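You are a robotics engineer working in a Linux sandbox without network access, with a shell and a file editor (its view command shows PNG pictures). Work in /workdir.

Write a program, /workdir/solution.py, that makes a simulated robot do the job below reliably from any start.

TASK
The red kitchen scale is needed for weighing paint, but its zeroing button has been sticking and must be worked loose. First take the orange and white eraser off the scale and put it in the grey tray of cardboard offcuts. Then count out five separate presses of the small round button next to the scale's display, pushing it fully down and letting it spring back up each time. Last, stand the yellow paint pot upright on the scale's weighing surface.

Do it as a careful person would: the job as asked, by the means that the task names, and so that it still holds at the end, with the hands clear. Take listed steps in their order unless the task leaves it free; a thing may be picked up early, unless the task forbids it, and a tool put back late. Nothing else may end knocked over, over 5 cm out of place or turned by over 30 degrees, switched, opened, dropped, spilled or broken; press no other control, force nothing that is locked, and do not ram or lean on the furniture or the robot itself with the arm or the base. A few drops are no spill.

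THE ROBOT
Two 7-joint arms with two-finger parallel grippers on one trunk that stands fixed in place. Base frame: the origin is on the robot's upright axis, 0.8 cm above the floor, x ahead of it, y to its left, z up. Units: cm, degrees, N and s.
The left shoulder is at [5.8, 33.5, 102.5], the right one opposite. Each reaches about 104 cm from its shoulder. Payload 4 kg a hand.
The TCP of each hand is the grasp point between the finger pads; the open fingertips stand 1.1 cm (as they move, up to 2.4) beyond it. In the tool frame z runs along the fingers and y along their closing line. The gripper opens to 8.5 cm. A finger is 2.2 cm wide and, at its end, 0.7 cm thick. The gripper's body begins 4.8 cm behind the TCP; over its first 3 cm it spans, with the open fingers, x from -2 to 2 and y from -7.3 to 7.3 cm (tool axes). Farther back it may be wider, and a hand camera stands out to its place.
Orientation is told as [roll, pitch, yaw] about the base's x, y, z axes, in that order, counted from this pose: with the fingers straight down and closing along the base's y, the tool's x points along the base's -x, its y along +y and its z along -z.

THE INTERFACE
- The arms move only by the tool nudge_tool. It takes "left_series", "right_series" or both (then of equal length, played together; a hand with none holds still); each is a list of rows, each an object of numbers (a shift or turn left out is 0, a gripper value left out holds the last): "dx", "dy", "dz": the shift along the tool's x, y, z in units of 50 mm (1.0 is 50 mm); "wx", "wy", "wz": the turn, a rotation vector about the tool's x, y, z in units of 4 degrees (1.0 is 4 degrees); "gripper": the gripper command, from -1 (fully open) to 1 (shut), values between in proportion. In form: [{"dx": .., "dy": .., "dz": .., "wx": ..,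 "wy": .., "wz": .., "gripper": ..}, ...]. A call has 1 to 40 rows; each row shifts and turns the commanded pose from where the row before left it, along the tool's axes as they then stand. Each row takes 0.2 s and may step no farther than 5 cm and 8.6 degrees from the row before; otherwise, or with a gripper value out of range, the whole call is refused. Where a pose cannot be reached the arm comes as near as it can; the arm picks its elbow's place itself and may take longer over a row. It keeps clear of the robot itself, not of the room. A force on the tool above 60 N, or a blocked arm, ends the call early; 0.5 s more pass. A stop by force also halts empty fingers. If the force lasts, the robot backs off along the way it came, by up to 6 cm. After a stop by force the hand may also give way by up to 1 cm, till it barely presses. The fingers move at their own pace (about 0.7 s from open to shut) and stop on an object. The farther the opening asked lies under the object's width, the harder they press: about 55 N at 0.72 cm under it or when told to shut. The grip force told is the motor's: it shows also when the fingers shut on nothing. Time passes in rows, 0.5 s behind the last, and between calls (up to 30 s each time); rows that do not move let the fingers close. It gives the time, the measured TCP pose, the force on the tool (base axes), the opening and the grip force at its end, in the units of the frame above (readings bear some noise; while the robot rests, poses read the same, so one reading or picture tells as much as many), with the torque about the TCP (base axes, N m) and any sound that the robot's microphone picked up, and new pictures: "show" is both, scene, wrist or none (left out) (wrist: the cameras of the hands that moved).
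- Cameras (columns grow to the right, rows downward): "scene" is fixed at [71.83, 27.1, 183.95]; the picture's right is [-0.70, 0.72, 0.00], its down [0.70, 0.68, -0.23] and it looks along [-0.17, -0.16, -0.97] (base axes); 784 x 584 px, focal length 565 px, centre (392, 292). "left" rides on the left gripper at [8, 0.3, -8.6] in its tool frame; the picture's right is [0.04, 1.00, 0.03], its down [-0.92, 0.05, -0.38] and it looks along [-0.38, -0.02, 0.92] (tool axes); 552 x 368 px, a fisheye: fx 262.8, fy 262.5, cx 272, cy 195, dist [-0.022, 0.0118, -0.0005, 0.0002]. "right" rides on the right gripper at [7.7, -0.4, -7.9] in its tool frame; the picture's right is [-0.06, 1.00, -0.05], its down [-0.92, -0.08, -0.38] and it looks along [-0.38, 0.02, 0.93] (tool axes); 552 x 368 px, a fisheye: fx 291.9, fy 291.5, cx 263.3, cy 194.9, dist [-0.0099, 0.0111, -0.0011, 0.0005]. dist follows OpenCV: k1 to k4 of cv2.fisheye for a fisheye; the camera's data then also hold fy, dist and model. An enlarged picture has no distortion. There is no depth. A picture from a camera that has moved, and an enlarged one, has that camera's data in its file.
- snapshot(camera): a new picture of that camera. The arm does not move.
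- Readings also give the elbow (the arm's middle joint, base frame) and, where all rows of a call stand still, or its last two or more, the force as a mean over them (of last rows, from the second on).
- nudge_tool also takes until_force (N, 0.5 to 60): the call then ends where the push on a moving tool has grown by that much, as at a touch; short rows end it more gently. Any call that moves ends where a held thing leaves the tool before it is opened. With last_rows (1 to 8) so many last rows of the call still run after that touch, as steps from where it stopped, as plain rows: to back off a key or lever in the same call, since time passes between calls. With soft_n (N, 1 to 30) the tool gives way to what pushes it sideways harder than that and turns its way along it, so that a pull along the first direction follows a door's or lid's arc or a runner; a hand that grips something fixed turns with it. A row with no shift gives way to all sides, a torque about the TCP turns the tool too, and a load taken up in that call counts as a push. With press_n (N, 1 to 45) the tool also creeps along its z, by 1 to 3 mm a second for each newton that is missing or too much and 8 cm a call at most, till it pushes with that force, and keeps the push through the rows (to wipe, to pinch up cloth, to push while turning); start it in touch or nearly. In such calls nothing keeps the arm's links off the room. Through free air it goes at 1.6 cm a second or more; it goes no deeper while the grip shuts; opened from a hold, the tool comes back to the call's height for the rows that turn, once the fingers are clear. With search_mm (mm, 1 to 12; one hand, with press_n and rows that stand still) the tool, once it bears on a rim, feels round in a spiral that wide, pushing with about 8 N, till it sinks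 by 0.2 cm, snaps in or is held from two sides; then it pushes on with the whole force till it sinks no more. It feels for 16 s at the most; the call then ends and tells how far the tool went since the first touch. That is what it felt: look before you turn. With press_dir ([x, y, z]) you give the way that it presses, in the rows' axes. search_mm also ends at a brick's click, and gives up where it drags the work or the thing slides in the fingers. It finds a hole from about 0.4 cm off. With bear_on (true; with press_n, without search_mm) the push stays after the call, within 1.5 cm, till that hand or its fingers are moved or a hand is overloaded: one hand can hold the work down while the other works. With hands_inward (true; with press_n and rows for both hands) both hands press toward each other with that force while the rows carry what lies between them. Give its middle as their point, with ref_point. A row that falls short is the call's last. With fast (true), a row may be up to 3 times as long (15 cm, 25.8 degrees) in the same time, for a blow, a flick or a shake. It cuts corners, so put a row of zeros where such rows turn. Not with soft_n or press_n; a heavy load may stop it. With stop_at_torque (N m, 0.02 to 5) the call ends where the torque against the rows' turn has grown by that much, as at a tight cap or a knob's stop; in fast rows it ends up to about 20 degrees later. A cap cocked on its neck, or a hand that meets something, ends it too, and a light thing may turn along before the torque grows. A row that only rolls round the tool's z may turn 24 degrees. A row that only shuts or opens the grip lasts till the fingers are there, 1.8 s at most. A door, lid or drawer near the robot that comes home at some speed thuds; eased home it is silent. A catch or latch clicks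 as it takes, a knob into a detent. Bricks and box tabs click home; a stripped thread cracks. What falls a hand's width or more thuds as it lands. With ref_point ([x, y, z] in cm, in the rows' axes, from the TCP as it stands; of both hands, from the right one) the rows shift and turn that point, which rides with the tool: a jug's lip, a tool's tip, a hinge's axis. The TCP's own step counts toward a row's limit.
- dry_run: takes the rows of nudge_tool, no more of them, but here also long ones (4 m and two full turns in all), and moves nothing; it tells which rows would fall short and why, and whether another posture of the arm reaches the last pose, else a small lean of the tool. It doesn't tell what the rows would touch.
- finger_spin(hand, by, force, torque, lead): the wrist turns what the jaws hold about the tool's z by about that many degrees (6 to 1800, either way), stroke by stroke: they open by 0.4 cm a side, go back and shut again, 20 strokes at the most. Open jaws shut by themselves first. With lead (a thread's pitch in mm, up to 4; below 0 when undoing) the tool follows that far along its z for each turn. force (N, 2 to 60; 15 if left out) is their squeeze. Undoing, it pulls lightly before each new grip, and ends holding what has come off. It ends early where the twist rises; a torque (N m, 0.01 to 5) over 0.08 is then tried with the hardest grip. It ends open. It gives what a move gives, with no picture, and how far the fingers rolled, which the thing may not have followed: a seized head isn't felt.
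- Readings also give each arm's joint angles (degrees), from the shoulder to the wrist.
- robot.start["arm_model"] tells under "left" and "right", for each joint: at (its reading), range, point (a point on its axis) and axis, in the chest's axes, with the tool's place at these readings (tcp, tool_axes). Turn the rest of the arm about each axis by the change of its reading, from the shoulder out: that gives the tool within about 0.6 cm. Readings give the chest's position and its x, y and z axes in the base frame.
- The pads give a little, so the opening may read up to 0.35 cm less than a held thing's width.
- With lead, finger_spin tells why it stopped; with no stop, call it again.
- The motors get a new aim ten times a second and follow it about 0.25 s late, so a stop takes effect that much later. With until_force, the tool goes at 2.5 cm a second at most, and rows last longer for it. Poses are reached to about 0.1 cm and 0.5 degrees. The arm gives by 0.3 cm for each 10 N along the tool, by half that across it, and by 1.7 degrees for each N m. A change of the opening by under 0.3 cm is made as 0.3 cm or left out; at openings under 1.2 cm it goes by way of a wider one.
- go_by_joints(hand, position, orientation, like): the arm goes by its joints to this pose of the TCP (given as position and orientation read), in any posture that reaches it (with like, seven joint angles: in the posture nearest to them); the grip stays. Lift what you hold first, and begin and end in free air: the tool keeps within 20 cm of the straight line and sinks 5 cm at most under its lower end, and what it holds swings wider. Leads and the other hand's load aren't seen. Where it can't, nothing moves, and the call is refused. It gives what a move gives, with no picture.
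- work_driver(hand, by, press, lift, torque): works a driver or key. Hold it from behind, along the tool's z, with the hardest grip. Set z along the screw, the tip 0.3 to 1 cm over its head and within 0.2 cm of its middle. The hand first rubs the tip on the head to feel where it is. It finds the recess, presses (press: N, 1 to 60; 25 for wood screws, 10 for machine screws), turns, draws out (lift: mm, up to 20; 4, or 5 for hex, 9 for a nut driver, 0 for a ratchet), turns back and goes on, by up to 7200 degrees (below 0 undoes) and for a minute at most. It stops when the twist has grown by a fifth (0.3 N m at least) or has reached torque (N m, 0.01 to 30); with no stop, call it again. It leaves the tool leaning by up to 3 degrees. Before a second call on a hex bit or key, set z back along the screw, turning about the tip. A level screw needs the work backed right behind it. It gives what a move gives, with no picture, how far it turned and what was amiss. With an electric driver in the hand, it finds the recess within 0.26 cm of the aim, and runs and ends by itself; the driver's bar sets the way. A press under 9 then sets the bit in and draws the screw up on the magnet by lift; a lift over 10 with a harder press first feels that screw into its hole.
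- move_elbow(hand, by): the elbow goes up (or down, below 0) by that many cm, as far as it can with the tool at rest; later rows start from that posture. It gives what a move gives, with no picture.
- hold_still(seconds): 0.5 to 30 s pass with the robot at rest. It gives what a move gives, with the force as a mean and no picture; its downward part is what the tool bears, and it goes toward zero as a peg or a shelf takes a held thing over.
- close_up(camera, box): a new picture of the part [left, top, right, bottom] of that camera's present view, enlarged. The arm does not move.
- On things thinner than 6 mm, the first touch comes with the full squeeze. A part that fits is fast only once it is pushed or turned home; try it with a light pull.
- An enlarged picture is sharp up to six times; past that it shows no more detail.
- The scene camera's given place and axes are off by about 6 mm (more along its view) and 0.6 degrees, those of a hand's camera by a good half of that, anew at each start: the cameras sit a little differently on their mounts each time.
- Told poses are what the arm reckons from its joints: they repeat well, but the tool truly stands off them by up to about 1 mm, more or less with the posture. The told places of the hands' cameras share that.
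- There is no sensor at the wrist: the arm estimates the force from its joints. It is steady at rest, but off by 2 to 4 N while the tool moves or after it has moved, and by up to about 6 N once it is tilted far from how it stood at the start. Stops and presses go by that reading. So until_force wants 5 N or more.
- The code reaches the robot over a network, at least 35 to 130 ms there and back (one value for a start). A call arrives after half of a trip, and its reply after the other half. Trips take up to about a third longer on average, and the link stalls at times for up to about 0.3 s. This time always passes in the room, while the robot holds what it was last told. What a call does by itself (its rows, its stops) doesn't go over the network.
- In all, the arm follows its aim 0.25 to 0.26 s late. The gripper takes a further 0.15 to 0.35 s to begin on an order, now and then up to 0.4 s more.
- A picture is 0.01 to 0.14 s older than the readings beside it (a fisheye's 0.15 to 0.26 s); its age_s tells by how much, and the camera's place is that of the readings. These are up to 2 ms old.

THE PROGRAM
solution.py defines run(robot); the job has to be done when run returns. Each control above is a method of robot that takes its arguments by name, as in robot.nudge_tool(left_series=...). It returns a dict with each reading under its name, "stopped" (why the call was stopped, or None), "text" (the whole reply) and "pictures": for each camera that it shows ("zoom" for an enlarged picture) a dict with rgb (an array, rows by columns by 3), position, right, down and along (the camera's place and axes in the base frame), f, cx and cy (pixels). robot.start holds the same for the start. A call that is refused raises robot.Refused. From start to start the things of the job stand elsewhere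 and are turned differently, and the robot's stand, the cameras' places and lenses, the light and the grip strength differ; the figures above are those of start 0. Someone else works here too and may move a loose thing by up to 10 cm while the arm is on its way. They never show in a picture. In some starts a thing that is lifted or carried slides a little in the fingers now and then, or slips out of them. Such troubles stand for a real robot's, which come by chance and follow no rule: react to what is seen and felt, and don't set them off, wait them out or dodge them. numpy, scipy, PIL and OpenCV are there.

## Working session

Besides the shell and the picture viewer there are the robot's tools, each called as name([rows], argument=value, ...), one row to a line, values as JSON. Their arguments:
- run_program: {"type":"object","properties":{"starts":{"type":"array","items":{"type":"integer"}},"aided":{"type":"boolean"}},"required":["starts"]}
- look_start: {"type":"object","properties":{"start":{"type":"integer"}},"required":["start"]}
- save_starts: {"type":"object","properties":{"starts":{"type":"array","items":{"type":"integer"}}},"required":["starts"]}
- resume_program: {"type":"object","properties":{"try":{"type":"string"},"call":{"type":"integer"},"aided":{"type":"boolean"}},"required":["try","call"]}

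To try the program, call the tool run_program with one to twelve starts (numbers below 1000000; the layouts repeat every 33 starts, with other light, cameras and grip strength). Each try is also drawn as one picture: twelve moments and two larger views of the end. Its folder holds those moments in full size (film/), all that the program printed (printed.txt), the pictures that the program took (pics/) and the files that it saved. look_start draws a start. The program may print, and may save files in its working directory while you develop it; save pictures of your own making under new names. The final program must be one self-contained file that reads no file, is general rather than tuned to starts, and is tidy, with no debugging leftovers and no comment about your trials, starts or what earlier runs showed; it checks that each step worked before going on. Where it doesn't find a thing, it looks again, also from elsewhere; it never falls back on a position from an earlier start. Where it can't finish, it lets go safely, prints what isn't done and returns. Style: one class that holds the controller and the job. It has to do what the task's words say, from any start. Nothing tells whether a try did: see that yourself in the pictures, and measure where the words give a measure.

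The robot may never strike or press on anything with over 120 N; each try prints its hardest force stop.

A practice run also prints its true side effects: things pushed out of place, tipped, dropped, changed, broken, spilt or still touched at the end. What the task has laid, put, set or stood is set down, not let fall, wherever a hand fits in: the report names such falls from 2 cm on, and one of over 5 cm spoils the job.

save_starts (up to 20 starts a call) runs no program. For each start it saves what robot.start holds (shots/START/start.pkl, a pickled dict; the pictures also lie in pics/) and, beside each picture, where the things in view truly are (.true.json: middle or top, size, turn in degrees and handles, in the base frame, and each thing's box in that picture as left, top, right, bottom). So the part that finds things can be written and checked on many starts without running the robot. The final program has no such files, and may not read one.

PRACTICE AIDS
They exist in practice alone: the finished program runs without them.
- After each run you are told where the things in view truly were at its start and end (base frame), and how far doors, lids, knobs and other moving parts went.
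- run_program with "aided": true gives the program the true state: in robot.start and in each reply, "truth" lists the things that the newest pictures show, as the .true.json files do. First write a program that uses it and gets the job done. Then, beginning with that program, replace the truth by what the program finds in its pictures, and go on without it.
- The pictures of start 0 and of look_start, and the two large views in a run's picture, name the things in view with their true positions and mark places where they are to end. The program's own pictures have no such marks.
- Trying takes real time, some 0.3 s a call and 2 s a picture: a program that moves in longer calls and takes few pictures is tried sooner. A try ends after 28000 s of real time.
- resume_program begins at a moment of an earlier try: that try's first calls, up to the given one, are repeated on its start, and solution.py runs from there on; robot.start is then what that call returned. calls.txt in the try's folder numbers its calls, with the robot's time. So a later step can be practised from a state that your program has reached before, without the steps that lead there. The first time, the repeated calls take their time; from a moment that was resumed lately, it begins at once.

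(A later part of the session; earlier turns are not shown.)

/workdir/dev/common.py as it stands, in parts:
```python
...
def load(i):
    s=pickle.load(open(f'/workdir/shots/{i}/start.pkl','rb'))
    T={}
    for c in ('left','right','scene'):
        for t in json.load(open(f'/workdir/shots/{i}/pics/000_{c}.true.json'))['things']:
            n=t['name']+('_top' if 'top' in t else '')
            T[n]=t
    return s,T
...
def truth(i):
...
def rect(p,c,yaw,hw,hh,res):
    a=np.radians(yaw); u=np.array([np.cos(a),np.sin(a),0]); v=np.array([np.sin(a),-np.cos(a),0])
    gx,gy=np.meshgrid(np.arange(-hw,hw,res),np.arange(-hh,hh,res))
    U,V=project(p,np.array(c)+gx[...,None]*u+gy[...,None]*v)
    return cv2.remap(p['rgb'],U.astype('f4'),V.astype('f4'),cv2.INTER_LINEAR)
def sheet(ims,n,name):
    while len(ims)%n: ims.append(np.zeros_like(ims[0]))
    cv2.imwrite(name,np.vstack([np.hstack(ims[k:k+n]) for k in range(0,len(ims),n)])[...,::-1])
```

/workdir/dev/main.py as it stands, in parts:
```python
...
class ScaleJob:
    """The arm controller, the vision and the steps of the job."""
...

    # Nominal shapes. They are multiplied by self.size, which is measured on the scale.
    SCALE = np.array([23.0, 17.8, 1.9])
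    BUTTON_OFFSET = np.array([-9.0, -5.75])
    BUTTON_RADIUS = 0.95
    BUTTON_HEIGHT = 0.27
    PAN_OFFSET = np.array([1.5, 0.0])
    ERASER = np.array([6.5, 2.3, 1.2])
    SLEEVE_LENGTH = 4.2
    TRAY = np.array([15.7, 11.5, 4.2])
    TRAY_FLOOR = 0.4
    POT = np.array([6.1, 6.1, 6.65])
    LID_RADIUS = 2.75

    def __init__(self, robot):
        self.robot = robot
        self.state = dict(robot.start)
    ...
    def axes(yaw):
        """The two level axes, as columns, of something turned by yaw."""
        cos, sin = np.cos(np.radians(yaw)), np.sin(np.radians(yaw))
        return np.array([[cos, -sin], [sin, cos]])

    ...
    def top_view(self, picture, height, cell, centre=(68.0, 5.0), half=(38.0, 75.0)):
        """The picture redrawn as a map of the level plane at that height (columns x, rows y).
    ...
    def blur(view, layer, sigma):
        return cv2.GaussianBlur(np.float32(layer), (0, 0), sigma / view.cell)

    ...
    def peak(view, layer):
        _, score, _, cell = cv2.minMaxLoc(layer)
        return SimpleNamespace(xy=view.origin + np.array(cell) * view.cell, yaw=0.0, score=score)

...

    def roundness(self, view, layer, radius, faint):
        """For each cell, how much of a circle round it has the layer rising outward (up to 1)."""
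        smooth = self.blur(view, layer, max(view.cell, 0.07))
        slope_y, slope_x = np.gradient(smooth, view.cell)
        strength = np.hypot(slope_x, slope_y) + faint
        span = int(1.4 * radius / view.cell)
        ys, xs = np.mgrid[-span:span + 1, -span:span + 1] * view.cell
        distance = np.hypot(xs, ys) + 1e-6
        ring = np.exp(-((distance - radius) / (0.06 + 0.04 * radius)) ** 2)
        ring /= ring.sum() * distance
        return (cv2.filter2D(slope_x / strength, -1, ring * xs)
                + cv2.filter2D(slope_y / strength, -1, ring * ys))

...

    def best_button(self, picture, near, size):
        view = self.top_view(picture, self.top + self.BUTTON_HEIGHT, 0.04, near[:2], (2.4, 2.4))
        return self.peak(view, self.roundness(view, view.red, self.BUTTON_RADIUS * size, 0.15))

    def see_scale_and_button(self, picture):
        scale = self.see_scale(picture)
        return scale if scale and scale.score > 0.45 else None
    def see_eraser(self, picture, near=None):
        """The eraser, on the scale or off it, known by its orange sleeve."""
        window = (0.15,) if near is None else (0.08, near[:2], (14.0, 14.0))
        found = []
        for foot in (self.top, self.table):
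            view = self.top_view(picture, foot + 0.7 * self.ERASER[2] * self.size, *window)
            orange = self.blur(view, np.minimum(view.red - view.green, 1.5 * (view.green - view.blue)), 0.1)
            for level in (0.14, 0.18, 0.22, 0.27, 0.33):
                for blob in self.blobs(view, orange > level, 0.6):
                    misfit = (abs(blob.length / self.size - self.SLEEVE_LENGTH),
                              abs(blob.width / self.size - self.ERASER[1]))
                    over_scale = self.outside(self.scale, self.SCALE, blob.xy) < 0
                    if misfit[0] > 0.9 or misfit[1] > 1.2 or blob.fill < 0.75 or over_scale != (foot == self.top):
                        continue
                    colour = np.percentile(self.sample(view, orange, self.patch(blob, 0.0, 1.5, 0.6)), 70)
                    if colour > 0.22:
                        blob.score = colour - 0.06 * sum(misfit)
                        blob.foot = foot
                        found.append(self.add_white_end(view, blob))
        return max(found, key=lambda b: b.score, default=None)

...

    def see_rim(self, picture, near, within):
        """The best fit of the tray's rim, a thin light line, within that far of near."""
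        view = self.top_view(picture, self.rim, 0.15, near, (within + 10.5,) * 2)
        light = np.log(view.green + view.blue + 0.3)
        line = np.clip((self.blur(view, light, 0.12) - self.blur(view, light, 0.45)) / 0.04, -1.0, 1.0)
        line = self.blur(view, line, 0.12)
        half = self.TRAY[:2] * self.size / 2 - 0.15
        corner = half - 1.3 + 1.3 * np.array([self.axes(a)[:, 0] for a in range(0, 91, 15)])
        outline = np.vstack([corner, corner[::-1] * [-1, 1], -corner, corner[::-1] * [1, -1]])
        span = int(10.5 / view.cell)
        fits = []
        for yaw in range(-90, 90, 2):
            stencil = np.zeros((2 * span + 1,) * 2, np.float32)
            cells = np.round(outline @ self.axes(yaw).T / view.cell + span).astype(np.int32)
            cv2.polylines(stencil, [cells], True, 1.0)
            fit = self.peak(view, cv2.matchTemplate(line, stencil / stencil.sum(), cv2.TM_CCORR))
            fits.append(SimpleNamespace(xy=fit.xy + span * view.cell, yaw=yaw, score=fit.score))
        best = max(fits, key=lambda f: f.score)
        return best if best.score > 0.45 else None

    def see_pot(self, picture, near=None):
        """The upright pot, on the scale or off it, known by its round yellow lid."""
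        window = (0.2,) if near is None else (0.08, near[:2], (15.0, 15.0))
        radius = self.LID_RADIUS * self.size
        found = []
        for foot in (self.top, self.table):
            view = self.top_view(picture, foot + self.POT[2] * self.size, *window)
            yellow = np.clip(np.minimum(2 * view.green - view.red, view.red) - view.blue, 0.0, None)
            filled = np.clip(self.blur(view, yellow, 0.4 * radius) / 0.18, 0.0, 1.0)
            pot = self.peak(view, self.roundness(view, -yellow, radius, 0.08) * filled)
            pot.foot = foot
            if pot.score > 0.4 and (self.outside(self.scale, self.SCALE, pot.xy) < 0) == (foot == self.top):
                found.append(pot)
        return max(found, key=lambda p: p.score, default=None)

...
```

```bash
        button = np.linalg.norm(points[:, :2] - self.on_scale(self.BUTTON_OFFSET)[:2], axis=1) - 1.2
        obstacles = [(wall, self.rim), (button, self.top + 1.0)]
        if foot == self.table:
            obstacles.append((self.outside(self.scale, self.SCALE, points), self.top))
        return min(np.maximum(gap, points[:, 2] - height).min() for gap, height in obstacles)

    def rate(self, hand, position, heading, lean, opening, foot, load=None):
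        """A hand pose with its cost, which grows with tight gaps, long reach and a twisted wrist."""
        attitude = self.attitude(heading, lean)
        twist = abs((heading - self.bearing(hand, position) + 180.0) % 360.0 - 180.0)
        spare = min(self.spare_reach(hand, position + up * self.UP, attitude) for up in (0.0, 8.0))
        cost = np.inf
        if spare > 0 and twist < 115.0:
            points = self.hand_points(position, attitude, opening)
            gap = self.clearance(points if load is None else np.vstack([points, load]), foot)
            cost = 12.0 * max(0.0, 1.5 - gap) ** 2 + max(0.0, 3.0 - spare) + 0.02 * twist
        return SimpleNamespace(hand=hand, position=position, attitude=attitude, opening=opening, cost=cost)

    def pinch_point(self, xy, foot, heading, lean, width):
        """The TCP's place that has the finger ends round xy and just clear of the surface."""
        attitude = self.attitude(heading, lean)
        pad = attitude @ [-1.1 * np.sin(np.radians(lean)), 0.0, self.finger_length(width) - 0.4]
        return np.array([*(xy - pad[:2]), foot + 0.15 + self.tip_drop(attitude, width)])

    def plan_eraser_drop(self, grip, xy, foot):
        """The best pose for laying the eraser down at xy with this grip."""
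        options = []
        for turn in range(-90, 91, 6):
            heading = self.bearing(grip.hand, xy) + turn
            lying = SimpleNamespace(xy=xy, yaw=heading + grip.turn)
            outline = self.patch(lying, 0.0, *self.ERASER[:2] / 2).reshape(-1, 2)
            load = np.column_stack([outline, np.full(len(outline), foot)])
            position = self.pinch_point(xy, foot, heading, grip.lean, grip.width)
            options.append(self.rate(grip.hand, position, heading, grip.lean, grip.width + 0.9, foot, load))
        return min(options, key=lambda o: o.cost)

    def plan_eraser_pick(self, eraser, grip):
        """The better of the two opposite headings for taking the eraser with this grip."""
        options = []
        for heading in eraser.yaw + grip.turn + np.array([0.0, 180.0]):
            position = self.pinch_point(eraser.xy, eraser.foot, heading, grip.lean, grip.width)
            opening = min(self.OPEN, grip.width + 2.4)
            options.append(self.rate(grip.hand, position, heading, grip.lean, opening, eraser.foot))
        return min(options, key=lambda o: o.cost)

    def choose_eraser_grip(self, eraser):
        """Hand, lean and faces (sides, or ends if need be) that suit both the scale and the tray."""
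        options = []
        for hand, turn, lean in product(self.HANDS, (0, 90), range(0, 41, 5)):
            width = self.ERASER[0 if turn else 1] * self.size
            grip = SimpleNamespace(hand=hand, turn=turn, lean=lean, width=width)
            pick = self.plan_eraser_pick(eraser, grip)
            if np.isfinite(pick.cost):
                drop = self.plan_eraser_drop(grip, self.tray.xy, self.table + self.TRAY_FLOOR)
                grip.cost = pick.cost + min(drop.cost, 60.0) + 0.008 * lean ** 2 + (8.0 if turn else 0.0)
                options.append(grip)
        if not options:
            raise RuntimeError("the eraser is out of reach")
        return min(options, key=lambda g: g.cost)

    def plan_pot_pose(self, hand, lean, xy, foot):
        """The best pose with the fingers round the pot's body, under its lid."""
        position = np.array([*xy, foot + self.POT[2] * self.size - 3.1])
        headings = self.bearing(hand, xy) + np.arange(-90, 91, 10)
        options = [self.rate(hand, position, heading, lean, self.OPEN, foot) for heading in headings]
        return min(options, key=lambda o: o.cost)

    def choose_pot_grip(self, pot):
        options = []
        for hand, lean in product(self.HANDS, range(0, 46, 5)):
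            pick = self.plan_pot_pose(hand, lean, pot.xy, pot.foot)
            drop = self.plan_pot_pose(hand, lean, self.on_scale(self.PAN_OFFSET)[:2], self.top)
            options.append(SimpleNamespace(hand=hand, lean=lean, width=self.POT[0] * self.size,
                                           cost=pick.cost + drop.cost + 0.005 * (lean - 10) ** 2))
        grip = min(options, key=lambda g: g.cost)
        if not np.isfinite(grip.cost):
            raise RuntimeError("the paint pot is out of reach")
        return grip

    # ------------------------------------------------------------------ taking and setting down

    def holds(self, grip):
        return self.opening(grip.hand) > 0.4 * grip.width and self.state[grip.hand + "_finger_force"] > 8.0

    def line_up(self, thing, see, plan, hover):
        """Hover over a thing until a fresh picture shows it under the fingers. Gives it and the pose."""
        for _ in range(4):
            pick = plan(thing)
            if not np.isfinite(pick.cost):
                break
            self.make_room(pick.hand)
            if abs(self.opening(pick.hand) - pick.opening) > 0.3:
                self.set_opening(pick.hand, pick.opening)
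            if not self.travel(pick.hand, pick.position + hover * self.UP, pick.attitude):
                break
            seen = see(self.picture(pick.hand), thing.xy)
            if not seen:
                break
            moved, thing = np.linalg.norm(seen.xy - thing.xy), seen
            if moved < 0.5:
                return thing, plan(thing)
        return thing, None

    def carry(self, grip, drop, height):
        """Bring what is held over the drop pose at this TCP height. False if it is lost or blocked."""
        self.rise(grip.hand, height, speed=8.0)
        goal = np.array([*drop.position[:2], height])
        if self.holds(grip):
            self.move(grip.hand, goal, drop.attitude, speed=14.0)
        return self.holds(grip) and np.linalg.norm(goal - self.pose(grip.hand)[0]) < 1.0

    def set_down(self, grip, height, gap):
        """Lower what is held until it bears, open the fingers by gap and draw the hand up."""
        if self.holds(grip):
            self.lower_to_touch(grip.hand, height)
        if self.holds(grip):
            self.set_opening(grip.hand, self.opening(grip.hand) + gap)
        self.shift(grip.hand, 7.0 * self.UP, speed=10.0, still=0)

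    # ------------------------------------------------------------------ the job

    def take_eraser(self, eraser, grip):
        hand = grip.hand
        eraser, pick = self.line_up(eraser, self.see_eraser, lambda e: self.plan_eraser_pick(e, grip), 5.0)
        if not pick or not self.travel(hand, pick.position + 2.5 * self.UP, pick.attitude):
            return False
        early = self.lower_to_touch(hand, eraser.foot + self.tip_drop(pick.attitude, pick.opening))
        if early is None:
            return False
        swing = self.tip_drop(pick.attitude, grip.width) - self.tip_drop(pick.attitude, pick.opening)
        self.shift(hand, (swing + 0.25) * self.UP)
        self.set_opening(hand, 0.0)
        return self.holds(grip)

    def clear_scale(self, eraser):
        for _ in range(6):
            grip = self.choose_eraser_grip(eraser)
            floor = self.table + self.TRAY_FLOOR
            drop = self.plan_eraser_drop(grip, self.tray.xy, floor)
            if self.take_eraser(eraser, grip):
                for _ in range(3):
                    if not self.carry(grip, drop, drop.position[2] + self.rim - floor + 1.5):
                        break
                    seen = self.see_rim(self.picture(grip.hand), self.tray.xy, 11.0)
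                    moved, self.tray = np.linalg.norm(seen.xy - self.tray.xy), seen
                    if moved < 0.4:
                        break
                    drop = self.plan_eraser_drop(grip, self.tray.xy, floor)
            self.set_down(grip, drop.position[2], 1.0)
            self.set_opening(grip.hand, self.OPEN)
            eraser = self.find("eraser", self.see_eraser, self.pose(grip.hand)[0], grip.hand)
            if self.outside(self.tray, self.TRAY, eraser.xy) < -1.5:
                return
        raise RuntimeError("the eraser could not be brought into the tray")

    def work_button(self):
        hand = self.nearest_hand(self.on_scale(self.BUTTON_OFFSET))
        self.scale = self.find("scale", self.see_scale_and_button, self.scale.xy, hand)
        button = self.on_scale(self.BUTTON_OFFSET, self.BUTTON_HEIGHT)
        self.set_opening(hand, 0.0)
        attitude = self.attitude(self.bearing(hand, button), 0)
        for _ in range(2):
            self.travel(hand, button + 7.0 * self.UP, attitude)
            button[:2] = self.best_button(self.picture(hand), button, self.size).xy
        self.travel(hand, button + 3.4 * self.UP, attitude)
        self.shift(hand, -0.4 * self.UP, still=3)
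        free, depth = self.push(hand), 0
        while self.push(hand) - free < 30:
            self.shift(hand, -0.15 * self.UP, still=3)
            depth += 0.15
        self.shift(hand, depth * self.UP, still=3, speed=4)
        for _ in range(4):
            self.shift(hand, -depth * self.UP, still=3, speed=2.5)
            self.shift(hand, depth * self.UP, still=3, speed=4)
        self.shift(hand, 5.0 * self.UP)
        self.set_opening(hand, self.OPEN)
        self.scale = self.find("scale", self.see_scale_and_button, self.scale.xy, hand)

    def stand_pot(self):
        for _ in range(6):
            grip = self.choose_pot_grip(self.pot)
            hand = grip.hand
            self.pot, pick = self.line_up(self.pot, self.see_pot,
                                          lambda p: self.plan_pot_pose(hand, grip.lean, p.xy, p.foot), 8.0)
            if pick:
                self.travel(hand, pick.position + 6.0 * self.UP, pick.attitude)
                if not self.move(hand, pick.position, until_force=10.0)["stopped"]:
                    self.set_opening(hand, grip.width - 0.7)
                drop = self.plan_pot_pose(hand, grip.lean, self.on_scale(self.PAN_OFFSET)[:2], self.top)
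                if self.holds(grip):
                    self.carry(grip, drop, drop.position[2] + 2.0)
                self.set_down(grip, drop.position[2], 3.0)
            self.pot = self.find("paint pot", self.see_pot, self.pose(hand)[0], hand)
            if np.linalg.norm(self.pot.xy - self.on_scale(self.PAN_OFFSET)[:2]) < 3.0:
                return
        raise RuntimeError("the paint pot could not be stood on the scale")

    def run(self):
        self.clear_scale(self.survey())
        self.work_button()
        self.stand_pot()
        self.park(*self.HANDS)


def run(robot):
    ScaleJob(robot).run()
E
cp solution.py dev/main.py
cat > dev/vis.py <<'E'
import sys,time; sys.path.insert(0,'dev')
from common import *
from main import *
ids=[int(a) for a in sys.argv[1:]] or sorted(int(os.path.basename(d)) for d in glob.glob('shots/*'))
def ang(a,m): return (a+m/2)%m-m/2
for i in ids:
    s,_=load(i);T=truth(i); j=ScaleJob(SimpleNamespace(start=s)); S=T['kitchen scale']
    t0=time.time()
    sg=[(p['position'],x) for p in s['pictures'].values() if (x:=j.see_scale(p))]
    ok=j.triangulate(sg)
    o=f"{i} n{len(sg)} {ok} dz {j.top-S['foot_top_z'][1]:.2f} k {j.size-S['size'][1]/23:.3f}"
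    j.top=S['foot_top_z'][1]; j.size=S['size'][1]/23; j.scale=SimpleNamespace(xy=np.array(S['centre'][:2]),yaw=S['yaw']+90)
    p=s['pictures']['scene']; sc=j.see_scale(p); off=sc.xy-j.scale.xy if sc else 0
    if sc: o+=f" S{off.round(1)} {ang(sc.yaw-j.scale.yaw,360):.0f} {sc.score:.2f}"
    for n,f in (('eraser',j.see_eraser),('offcut tray',j.see_tray),('yellow paint pot',j.see_pot)):
        x=f(p); o+=' | '+(f"{np.linalg.norm(x.xy-off-T[n]['centre'][:2]):.1f} {ang(x.yaw-T[n]['yaw'],180) if 'pot' not in n else 0:.0f} {x.score:.2f}" if x else 'NONE')
        if n=='eraser' and x: o+=f" {x.length/j.size:.1f}x{x.width/j.size:.1f}"
    print(o,f'{time.time()-t0:.1f}s')
E
python3 dev/vis.py
```

```text
0 n3 True dz -0.15 k -0.004 S[-0.5  0.7] -0 0.81 | 0.1 1 0.38 3.9x2.6 | 0.1 -1 0.82 | 0.2 0 0.84 0.4s
1 n3 True dz -0.51 k -0.007 S[-0.  -0.7] 0 0.83 | 0.2 0 0.40 4.1x2.7 | 0.2 -1 0.61 | 0.0 0 0.83 0.4s
2 n3 True dz -0.71 k 0.011 S[-0.  -0.8] 0 0.71 | 0.3 1 0.45 4.1x2.8 | 0.6 0 0.66 | 0.5 0 0.76 0.4s
3 n2 False dz 2.03 k -0.026 S[-0.5 -0.4] -0 0.78 | 0.2 -1 0.37 3.6x2.3 | 0.5 -1 0.86 | 0.2 0 0.84 0.4s
4 n3 False dz 0.42 k -0.022 S[ 0.2 -0.8] -0 0.79 | 0.1 -1 0.38 4.2x2.8 | 0.5 1 0.61 | 0.2 0 0.82 0.4s
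5 n3 True dz -1.00 k 0.002 S[ 0.1 -0.1] 0 0.81 | 0.3 -0 0.39 3.8x2.5 | 3.1 -90 0.48 | 0.3 0 0.80 0.4s
6 n2 False dz 0.22 k -0.030 S[-0.6  1.6] 1 0.69 | 0.5 -1 0.20 3.7x2.6 | 0.7 1 0.79 | 0.8 0 0.85 0.4s
7 n2 False dz 0.98 k 0.017 S[-0.5 -0.6] -0 0.79 | 0.3 0 0.36 4.0x2.8 | 0.3 1 0.80 | 0.3 0 0.86 0.4s
8 n2 False dz -2.59 k -0.022 S[ 0.5 -0.7] 0 0.75 | 0.4 1 0.35 4.2x2.9 | 2.1 0 0.46 | 0.6 0 0.81 0.4s
9 n2 False dz 4.04 k -0.020 S[ 0.3 -0.1] 1 0.82 | 0.2 1 0.49 4.1x2.7 | 0.3 -1 0.59 | 0.3 0 0.83 0.4s
10 n3 True dz -0.12 k -0.007 S[0.3 0.4] -0 0.75 | 0.1 -3 0.42 4.2x3.0 | 0.1 -1 0.72 | 0.1 0 0.84 0.4s
11 n2 False dz 1.36 k -0.004 S[-0.6 -0.6] -0 0.76 | 0.3 -1 0.37 3.9x2.7 | 0.3 0 0.90 | 0.3 0 0.87 0.4s
12 n1 False dz 3.90 k 0.092 S[-0.4  0.2] 1 0.83 | 0.0 -1 0.41 4.1x2.7 | 1.7 0 0.63 | 0.1 0 0.86 0.4s
13 n2 False dz 4.14 k -0.030 S[0.4 0.1] 0 0.82 | 0.0 -3 0.44 4.0x2.4 | 0.4 -1 0.82 | 0.5 0 0.84 0.4s
14 n3 True dz -1.04 k 0.017 S[0.9 1.2] 0 0.84 | 0.1 0 0.57 4.0x2.6 | 0.2 0 0.78 | 0.1 0 0.85 0.4s
15 n2 False dz 2.26 k 0.118 S[-0.4  0.9] -1 0.84 | 0.3 -0 0.40 3.9x2.6 | 2.5 88 0.51 | 0.2 0 0.83 0.4s
16 n3 True dz 0.76 k -0.024 S[-0.7 -0.6] -0 0.79 | 0.2 0 0.43 4.1x2.7 | 0.1 0 0.81 | 0.1 0 0.82 0.4s
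17 n3 True dz -0.35 k -0.004 S[ 0.1 -0.6] 1 0.82 | 0.1 0 0.39 3.9x2.5 | 0.4 2 0.71 | 0.2 0 0.82 0.4s
18 n3 True dz -1.48 k 0.009 S[0.1 0.9] -1 0.80 | 0.1 0 0.42 4.1x2.9 | 2.5 3 0.55 | 0.0 0 0.83 0.4s
19 n3 True dz -0.20 k -0.004 S[0.4 0.5] 0 0.65 | 0.3 0 0.34 3.8x2.6 | 0.3 2 0.68 | 0.2 0 0.79 0.4s
20 n3 True dz -0.40 k -0.003 S[-0.4  0.3] -0 0.80 | 0.2 1 0.44 3.8x2.5 | 0.1 1 0.80 | 0.3 0 0.84 0.4s
21 n3 True dz -0.10 k -0.018 S[-0.8 -0.1] 0 0.80 | 0.2 0 0.41 4.1x2.7 | 0.5 -1 0.74 | 0.4 0 0.80 0.4s
22 n3 True dz -0.02 k -0.011 S[-1.6  0.9] 1 0.76 | 0.2 0 0.40 4.0x2.6 | 0.3 0 0.72 | 0.4 0 0.83 0.4s
23 n2 False dz -1.24 k 0.017 S[-0.6  0.1] -1 0.77 | 0.2 -0 0.44 4.0x2.6 | 0.5 0 0.60 | 0.2 0 0.83 0.4s
24 n3 True dz -0.49 k -0.006 S[-0.1 -0.3] -0 0.84 | 0.1 -1 0.48 4.1x2.6 | 0.1 -1 0.85 | 0.2 0 0.80 0.4s
25 n3 True dz -0.18 k -0.012 S[-1.6  0.7] -0 0.85 | 0.2 -1 0.44 3.7x2.3 | 0.5 -2 0.81 | 0.5 0 0.79 0.4s
26 n2 False dz 1.76 k 0.074 S[ 0.6 -0.1] -0 0.86 | 0.2 -1 0.51 4.0x2.7 | 0.2 0 0.84 | 0.3 0 0.89 0.4s
27 n3 True dz -0.25 k -0.001 S[-0.6 -0. ] 0 0.82 | 0.1 -2 0.35 3.9x2.7 | 0.4 1 0.89 | 0.4 0 0.86 0.4s
28 n2 False dz 3.99 k -0.009 S[-0.2  0.5] 1 0.77 | 0.3 -1 0.38 4.2x2.9 | 0.3 0 0.63 | 0.2 0 0.82 0.4s
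29 n2 False dz -2.46 k -0.030 S[ 0.3 -0. ] 1 0.82 | 0.2 0 0.42 4.0x2.7 | 0.5 1 0.69 | 0.4 0 0.84 0.4s
30 n3 True dz -1.24 k 0.014 S[0.1 0.5] -0 0.80 | 0.3 -2 0.42 3.7x2.3 | 2.4 89 0.55 | 0.2 0 0.81 0.4s
31 n3 True dz -0.15 k -0.013 S[0.1 1.1] 0 0.82 | 0.2 -1 0.40 3.8x2.5 | 0.2 0 0.85 | 0.2 0 0.82 0.4s
32 n3 True dz -0.29 k -0.002 S[-0.2  1.3] -1 0.75 | 0.2 -2 0.40 4.0x2.6 | 3.7 89 0.51 | 0.4 0 0.80 0.4s
33 n3 True dz -0.34 k -0.002 S[ 0.5 -0.5] -1 0.76 | 0.1 -0 0.42 3.8x2.5 | 0.4 -1 0.88 | 0.3 0 0.84 0.4s
34 n2 False dz -1.87 k -0.022 S[-0.9  0.2] 1 0.83 | 0.1 1 0.43 3.8x2.5 | 0.2 1 0.84 | 0.3 0 0.85 0.4s
35 n3 True dz -0.96 k 0.003 S[ 0.8 -0.3] -0 0.59 | 0.2 1 0.29 3.7x2.6 | 0.1 0 0.80 | 0.2 0 0.77 0.4s
36 n2 False dz -1.29 k -0.026 S[-0.3 -1.2] 0 0.83 | 0.1 -1 0.45 3.9x2.5 | 0.3 -1 0.78 | 0.1 0 0.86 0.4s
37 n3 True dz -0.04 k -0.004 S[-0.5  0.9] 0 0.76 | 0.2 1 0.36 3.7x2.5 | 0.6 1 0.81 | 0.5 0 0.82 0.4s
38 n2 False dz 1.62 k 0.017 S[-1.3  1.8] -0 0.81 | 0.4 -0 0.46 4.2x2.9 | 0.7 0 0.84 | 0.5 0 0.83 0.4s
39 n3 True dz -0.36 k -0.004 S[ 0.4 -0.2] 0 0.80 | 0.2 -3 0.37 4.1x2.7 | 0.2 -1 0.78 | 0.1 0 0.82 0.4s
```

```bash
cd /workdir; python3 -c "
import sys; sys.path.insert(0,'dev')
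from common import *
ims=[]
for i,c in [(5,'scene'),(8,'scene'),(15,'scene'),(32,'scene'),(2,'left'),(20,'left'),(10,'left'),(18,'left')]:
    s,_=load(i);T=truth(i);t=T['offcut tray'];k=t['size'][0]/15.7
    im=rect(s['pictures'][c],[*t['centre'][:2],t['foot_top_z'][1]],t['yaw'],10*k,8*k,.05*k)[:320,:400].copy()
    for x in (-7.85,7.85):
        for y in (-5.75,5.75): cv2.drawMarker(im,(int(200+x*20),int(160+y*20)),(255,0,0))
    ims.append(im)
sheet(ims,4,'dev/w.png')
"
```

```text
(no output)
```

View /workdir/dev/w.png

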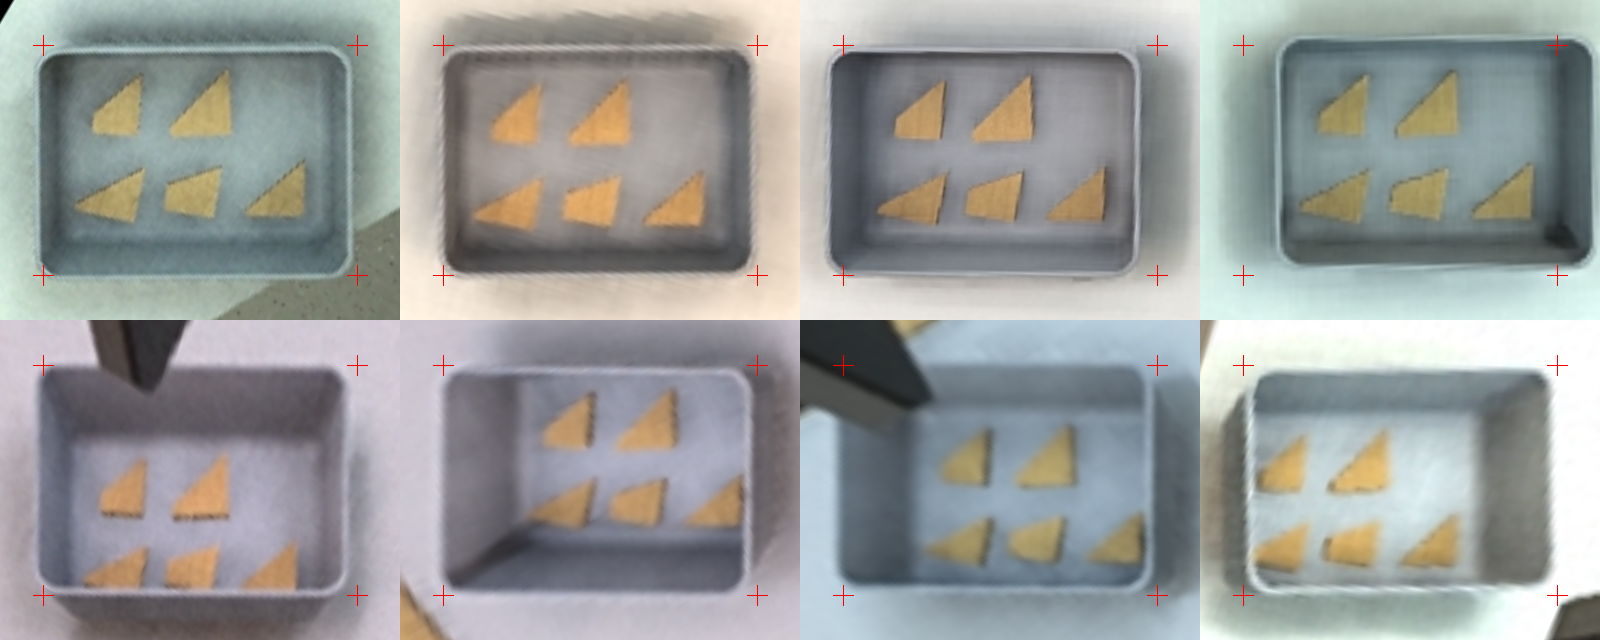

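```bash
cd /workdir; cat > dev/edit.py <<'E'
import re
def sub_method(name,new,path='/workdir/dev/main.py'):
    s=open(path).read()
    m=re.search(r'(    @\w+\n)?    def '+name+r'\(.*?\n(?=\n    (def |@|# ---)|\n\ndef )',s,re.S)
    assert m,name
    new=new.strip('\n')
    open(path,'w').write(s[:m.start()]+(new+'\n' if new else '')+s[m.end()+(0 if new else 1):])
def rep(a,b,path='/workdir/dev/main.py'):
    s=open(path).read(); assert s.count(a)==1,(a,s.count(a)); open(path,'w').write(s.replace(a,b))
E
cat > /tmp/e.py <<'E'
import sys; sys.path.insert(0,'/workdir/dev')
from edit import *
sub_method('roundness','''
    def fit_outline(self, view, layer, faint, half, corner, yaws=(0,), weight=1.0):
        """Where a rounded rectangle (or circle) best has the layer rising outward all round it."""
        slope_y, slope_x = np.gradient(self.blur(view, layer, max(0.7 * view.cell, 0.07)), view.cell)
        strength = np.hypot(slope_x, slope_y) + faint
        span = int((np.hypot(*half) + 0.5) / view.cell)
        grid = np.stack(np.meshgrid(*[np.arange(-span, span + 1) * view.cell] * 2), axis=-1)
        fits = []
        for yaw in yaws:
            beyond = np.abs(grid @ self.axes(yaw)) - half + corner
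            distance = np.linalg.norm(np.maximum(beyond, 0.0), axis=-1) - corner
            band = np.exp(-(distance / (0.06 + 0.04 * corner)) ** 2)
            out_y, out_x = np.gradient(distance, view.cell) * band / band.sum()
            score = cv2.filter2D(slope_x / strength, -1, out_x) + cv2.filter2D(slope_y / strength, -1, out_y)
            fits.append(self.peak(view, score * weight))
            fits[-1].yaw = yaw
        return max(fits, key=lambda fit: fit.score)
''')
sub_method('best_button','''
    def best_button(self, picture, near, size):
        view = self.top_view(picture, self.top + self.BUTTON_HEIGHT, 0.04, near[:2], (2.4, 2.4))
        radius = self.BUTTON_RADIUS * size
        return self.fit_outline(view, view.red, 0.15, (radius, radius), radius)
''')
sub_method('see_rim','''
    def see_rim(self, picture, near, within):
        """The edge from the tray's dark inner walls to its lighter rim, within that far of near."""
        view = self.top_view(picture, self.rim, 0.16, near, (within + 9.5,) * 2)
        light = np.log(view.green + view.blue + 0.3)
        half = (self.TRAY[:2] / 2 - 0.4) * self.size
        rough = self.fit_outline(view, light, 0.25, half, 1.0, range(-90, 90, 3))
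        yaws = rough.yaw + np.arange(-3, 4)
        best = max((self.fit_outline(view, light, 0.25, half * grow, 1.0, yaws) for grow in (0.97, 1.0, 1.03)),
                   key=lambda fit: fit.score)
        return best if best.score > 0.3 else None
''')
rep("pot = self.peak(view, self.roundness(view, -yellow, radius, 0.08) * filled)","pot = self.fit_outline(view, -yellow, 0.08, (radius, radius), radius, weight=filled)")
rep("SLEEVE_LENGTH = 4.2","SLEEVE_LENGTH = 3.8")
rep("if colour > 0.22:","if colour > 0.18:")
E
python3 /tmp/e.py; python3 dev/vis.py | awk -F'|' '{split($1,a," "); print a[1] "|" $2 "|" $3 "|" $4}' | paste - - 
```

```text
0| 0.1 2 0.40 3.7x2.4 | 0.2 0 0.75 | 0.2 0 0.84 0.6s	1| 0.2 -0 0.42 3.8x2.4 | 0.2 -1 0.70 | 0.2 0 0.83 0.6s
2| 0.3 1 0.47 3.7x2.5 | 0.6 0 0.72 | 0.6 0 0.77 0.5s	3| 0.2 -1 0.39 3.6x2.3 | 0.4 -1 0.72 | 0.2 0 0.86 0.5s
4| 0.2 1 0.39 3.6x2.4 | 0.4 0 0.71 | 0.2 0 0.83 0.6s	5| 0.3 -0 0.42 3.8x2.5 | 0.5 0 0.71 | 0.3 0 0.80 0.5s
6| 0.5 -1 0.23 3.7x2.6 | 0.8 0 0.75 | 0.8 0 0.86 0.5s	7| 0.3 0 0.38 3.6x2.4 | 0.4 1 0.68 | 0.3 0 0.87 0.5s
8| 0.4 1 0.36 3.6x2.5 | 0.9 0 0.78 | 0.6 0 0.82 0.5s	9| 0.2 1 0.51 3.8x2.4 | 0.3 0 0.69 | 0.3 0 0.84 0.5s
10| 0.1 0 0.43 3.8x2.6 | 0.2 0 0.74 | 0.1 0 0.85 0.6s	11| 0.3 -0 0.40 3.7x2.5 | 0.2 0 0.69 | 0.3 0 0.88 0.5s
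12| 0.0 -1 0.43 3.8x2.3 | 0.2 0 0.75 | 0.1 0 0.87 0.5s	13| 0.0 -3 0.46 3.8x2.2 | 0.5 0 0.76 | 0.5 0 0.86 0.5s
14| 0.1 0 0.58 3.9x2.5 | 0.2 0 0.67 | 0.1 0 0.86 0.6s	15| 0.3 -0 0.42 3.8x2.5 | 0.2 0 0.71 | 0.2 0 0.84 0.5s
16| 0.2 1 0.45 3.7x2.4 | 0.2 -1 0.71 | 0.1 0 0.84 0.6s	17| 0.1 0 0.41 3.7x2.4 | 0.4 0 0.74 | 0.2 0 0.83 0.6s
18| 0.1 0 0.44 3.6x2.4 | 0.4 1 0.76 | 0.0 0 0.84 0.6s	19| 0.3 0 0.36 3.6x2.4 | 0.1 0 0.70 | 0.2 0 0.80 0.6s
20| 0.2 1 0.46 3.6x2.3 | 0.1 0 0.64 | 0.3 0 0.85 0.5s	21| 0.2 -0 0.43 3.8x2.4 | 0.5 0 0.71 | 0.4 0 0.81 0.6s
22| 0.2 0 0.41 3.6x2.3 | 0.1 1 0.72 | 0.4 0 0.84 0.6s	23| 0.3 0 0.46 3.8x2.4 | 0.4 -1 0.72 | 0.2 0 0.84 0.6s
24| 0.1 -1 0.49 3.7x2.4 | 0.1 0 0.74 | 0.2 0 0.80 0.6s	25| 0.2 -1 0.46 3.7x2.3 | 0.5 -1 0.74 | 0.5 0 0.80 0.6s
26| 0.2 -1 0.52 4.0x2.7 | 0.1 0 0.70 | 0.3 0 0.89 0.5s	27| 0.1 -2 0.38 3.7x2.5 | 0.5 1 0.76 | 0.4 0 0.88 0.6s
28| 0.2 -1 0.40 3.8x2.6 | 0.3 1 0.73 | 0.2 0 0.83 0.6s	29| 0.2 1 0.44 3.8x2.4 | 0.6 1 0.71 | 0.4 0 0.85 0.6s
30| 0.3 -2 0.44 3.7x2.3 | 0.5 0 0.75 | 0.2 0 0.82 0.6s	31| 0.2 -1 0.43 3.7x2.4 | 0.2 0 0.76 | 0.2 0 0.83 0.6s
32| 0.2 -3 0.42 3.8x2.4 | 0.7 0 0.77 | 0.4 0 0.81 0.6s	33| 0.1 -2 0.44 3.6x2.4 | 0.5 0 0.71 | 0.3 0 0.85 0.6s
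34| 0.1 1 0.45 3.8x2.5 | 0.3 0 0.66 | 0.3 0 0.86 0.6s	35| 0.2 1 0.32 3.7x2.6 | 0.2 0 0.71 | 0.2 0 0.79 0.6s
36| 0.1 -1 0.47 3.8x2.4 | 0.2 0 0.72 | 0.1 0 0.87 0.6s	37| 0.2 1 0.38 3.7x2.5 | 0.7 1 0.70 | 0.5 0 0.84 0.6s
38| 0.4 -1 0.48 3.7x2.5 | 0.7 0 0.77 | 0.5 0 0.83 0.6s	39| 0.1 -0 0.39 3.6x2.5 | 0.2 0 0.74 | 0.1 0 0.82 0.6s
```

```bash
cd /workdir; cat > dev/tail.py <<'E'


# ---- development logging
import traceback
def _f(x):
    if isinstance(x,SimpleNamespace): return '{'+' '.join(f'{k}={_f(v)}' for k,v in vars(x).items() if k!='attitude')+'}'
    if isinstance(x,np.ndarray): return str(np.round(x.astype(float),2).tolist())
    if isinstance(x,(float,np.floating)): return f'{x:.2f}'
    return str(x)
def run(robot):
    L=open('log.txt','w',buffering=1)
    class P:
        start=robot.start; Refused=robot.Refused; n=0
        def __getattr__(s,name):
            def f(**a):
                r=getattr(robot,name)(**a); P.n+=1
                if name=='nudge_tool':
                    h='left' if 'left_series' in a else 'right'
                    x=[l[:110] for l in r['text'].split('\n') if not l.startswith(('left_','right_','chest','time','left joints','right joints'))]
                    tr=[t['now'] for t in r.get('truth',[]) if 'tare' in t['name']]
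                    print(P.n,r['time'],h[0],len(a[h+'_series']),r[h+'_position'],np.round(r[h+'_orientation']).astype(int).tolist(),'F',r[h+'_wrist_force'],'o',r[h+'_opening'],r[h+'_finger_force'],'j',np.round(r[h+'_joint angles'][3:]).astype(int).tolist(),*tr,*x,file=L)
                else: print(P.n,name,a,file=L)
                return r
            return f
    def wrap(n):
        g=getattr(ScaleJob,n)
        def f(s,*a,**k):
            r=g(s,*a,**k); print('   >',n,_f(r),*((_f(s.top),_f(s.size*23),_f(s.scale)) if n=='triangulate' else ()),file=L); return r
        setattr(ScaleJob,n,f)
    for n in ('see_scale','see_eraser','see_rim','see_pot','triangulate','choose_eraser_grip','choose_pot_grip','lower_to_touch','see_button','see_fallen_pot'):
        if hasattr(ScaleJob,n): wrap(n)
    ScaleJob(P()).run()
E
cat dev/main.py dev/tail.py > solution.py
```

```text
(no output)
```

run_program(starts=[0,20], aided=true)

```text
start 0: the program ran to its end; ended at 172 s after 107 calls; force stops 0; side effects: none; picture: runs/005_start0/film.png
truly, at the start (base frame, cm): eraser middle [68.4, 6.8, 81.2], turned 20.0 degrees; offcut tray top [69.9, 45.1, 79.1], turned -59.0 degrees; kitchen scale tare button middle [55.3, -5.1, 80.7], slid to -0.0 (shut 0.0, open 0.2); yellow paint pot middle [65.2, -22.6, 81.9], turned -72.0 degrees; kitchen scale pan top [65.2, 2.2, 80.6], turned -81.0 degrees; kitchen scale middle [63.4, 1.9, 79.7], turned -81.0 degrees; yellow paint lid middle [65.2, -22.6, 84.7], turned -72.0 degrees; cardboard offcut middle [70.1, 40.5, 79.3], turned -60.0 degrees; cardboard offcut middle [67.9, 44.1, 79.3], turned -68.0 degrees; cardboard offcut middle [65.8, 47.7, 79.3], turned -71.0 degrees; offcut tray middle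 [69.9, 45.1, 80.8], turned -59.0 degrees; cardboard offcut middle [71.9, 46.1, 79.3], turned -57.0 degrees; cardboard offcut middle [69.7, 49.7, 79.3], turned -63.0 degrees; cardboard strip middle [86.6, 1.7, 88.6], turned -40.0 degrees; cardboard top panel middle [84.7, 32.8, 78.9], turned -80.0 degrees
truly, at the end (base frame, cm): eraser middle [70.2, 45.2, 80.1], turned 28.0 degrees; offcut tray top [69.9, 45.1, 79.1], turned -59.0 degrees; kitchen scale tare button middle [55.4, -5.0, 80.7], slid to -0.0 (shut 0.0, open 0.2); yellow paint pot middle [64.9, 2.4, 83.7], turned -50.0 degrees; kitchen scale pan top [65.3, 2.3, 80.6], turned -81.0 degrees; cardboard offcut middle [65.8, 47.7, 79.3], turned -71.0 degrees; cardboard offcut middle [67.9, 44.1, 79.3], turned -68.0 degrees; cardboard offcut middle [70.1, 40.5, 79.3], turned -60.0 degrees; offcut tray middle [69.9, 45.1, 80.8], turned -59.0 degrees
truly, parts that move: kitchen scale tare button slides from 0 (shut) to 2 (open) mm: -0 at the start, -0 to 2.1 on the way, -0 at the end; cardboard paddle slides from -6 (shut) to 1 (open) mm: -0.1 at the start, -0.1 to -0.1 on the way, -0.1 at the end; open box crank turns from 0 (shut) to 360 (open) degrees: -0 at the start, -0 to -0 on the way, -0 at the end; coin bank drawer slides from 0 (shut) to 86 (open) mm: 0 at the start, 0 to 0 on the way, 0 at the end; coin bank crank turns from 0 (shut) to 360 (open) degrees: -0 at the start, -0 to -0 on the way, -0 at the end; push rod slides from -1 (shut) to 25 (open) mm: -0.1 at the start, -0.1 to -0.1 on the way, -0.1 at the end; coin tipper turns from 0 (shut) to 62 (open) degrees: -0 at the start, -0 to -0 on the way, -0 at the end

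start 20: the program ran to its end; ended at 170 s after 106 calls; force stops 0; side effects: none; picture: runs/005_start20/film.png
truly, at the start (base frame, cm): eraser middle [58.1, -2.1, 72.1], turned -97.0 degrees; offcut tray top [69.4, 19.9, 70.3], turned 161.0 degrees; kitchen scale tare button middle [53.0, -5.1, 71.7], slid to -0.0 (shut 0.0, open 0.2); yellow paint pot middle [58.1, -21.9, 72.7], turned -91.0 degrees; kitchen scale pan top [62.4, 0.3, 71.6], turned -88.0 degrees; yellow paint lid middle [58.1, -21.9, 75.3], turned -91.0 degrees; cardboard offcut middle [66.7, 22.9, 70.5], turned 160.0 degrees; cardboard offcut middle [68.6, 18.1, 70.5], turned 163.0 degrees; offcut tray middle [69.4, 19.9, 71.8], turned 161.0 degrees; kitchen scale middle [60.8, 0.3, 70.8], turned -88.0 degrees; cardboard offcut middle [70.2, 21.7, 70.5], turned 152.0 degrees; cardboard offcut middle [72.1, 16.9, 70.5], turned 157.0 degrees; instant glue bottle middle [79.7, -21.0, 74.7], turned -59.0 degrees; glue tip cap middle [78.9, -32.1, 70.4], turned 117.0 degrees; cardboard offcut middle [73.7, 20.4, 70.5], turned 149.0 degrees; coin middle [73.5, -48.5, 70.0], turned 61.0 degrees
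truly, at the end (base frame, cm): eraser middle [69.6, 20.0, 71.2], turned 71.0 degrees; offcut tray top [69.4, 19.9, 70.3], turned 161.0 degrees; kitchen scale tare button middle [53.1, -5.0, 71.7], slid to -0.0 (shut 0.0, open 0.2); yellow paint pot middle [62.1, 0.8, 74.4], turned -66.0 degrees; kitchen scale pan top [62.6, 0.4, 71.6], turned -88.0 degrees; cardboard offcut middle [66.7, 22.9, 70.5], turned 160.0 degrees; offcut tray middle [69.4, 19.9, 71.8], turned 161.0 degrees; cardboard offcut middle [68.6, 18.1, 70.5], turned 163.0 degrees; cardboard offcut middle [73.7, 20.4, 70.5], turned 149.0 degrees; cardboard offcut middle [72.1, 16.9, 70.5], turned 157.0 degrees; yellow paint lid middle [62.1, 0.8, 76.9], turned -66.0 degrees; coin middle [73.5, -48.5, 70.0], turned 61.0 degrees; coin middle [68.1, -57.9, 70.0], turned -131.0 degrees
truly, parts that move: kitchen scale tare button slides from 0 (shut) to 2 (open) mm: -0 at the start, -0 to 1.9 on the way, -0 at the end; coin tipper turns from 0 (shut) to 62 (open) degrees: -0 at the start, -0 to -0 on the way, -0 at the end; push rod slides from 0 (shut) to 22 (open) mm: -0.1 at the start, -0.1 to -0.1 on the way, -0.1 at the end; coin bank crank turns from 0 (shut) to 360 (open) degrees: -0 at the start, -0 to -0 on the way, -0 at the end; cardboard paddle slides from -6 (shut) to 1 (open) mm: -0.1 at the start, -0.1 to -0.1 on the way, -0.1 at the end; open box crank turns from 0 (shut) to 360 (open) degrees: -0 at the start, -0 to -0 on the way, -0 at the end; coin bank drawer slides from 0 (shut) to 76 (open) mm: 0 at the start, 0 to 0 on the way, 0 at the end
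```

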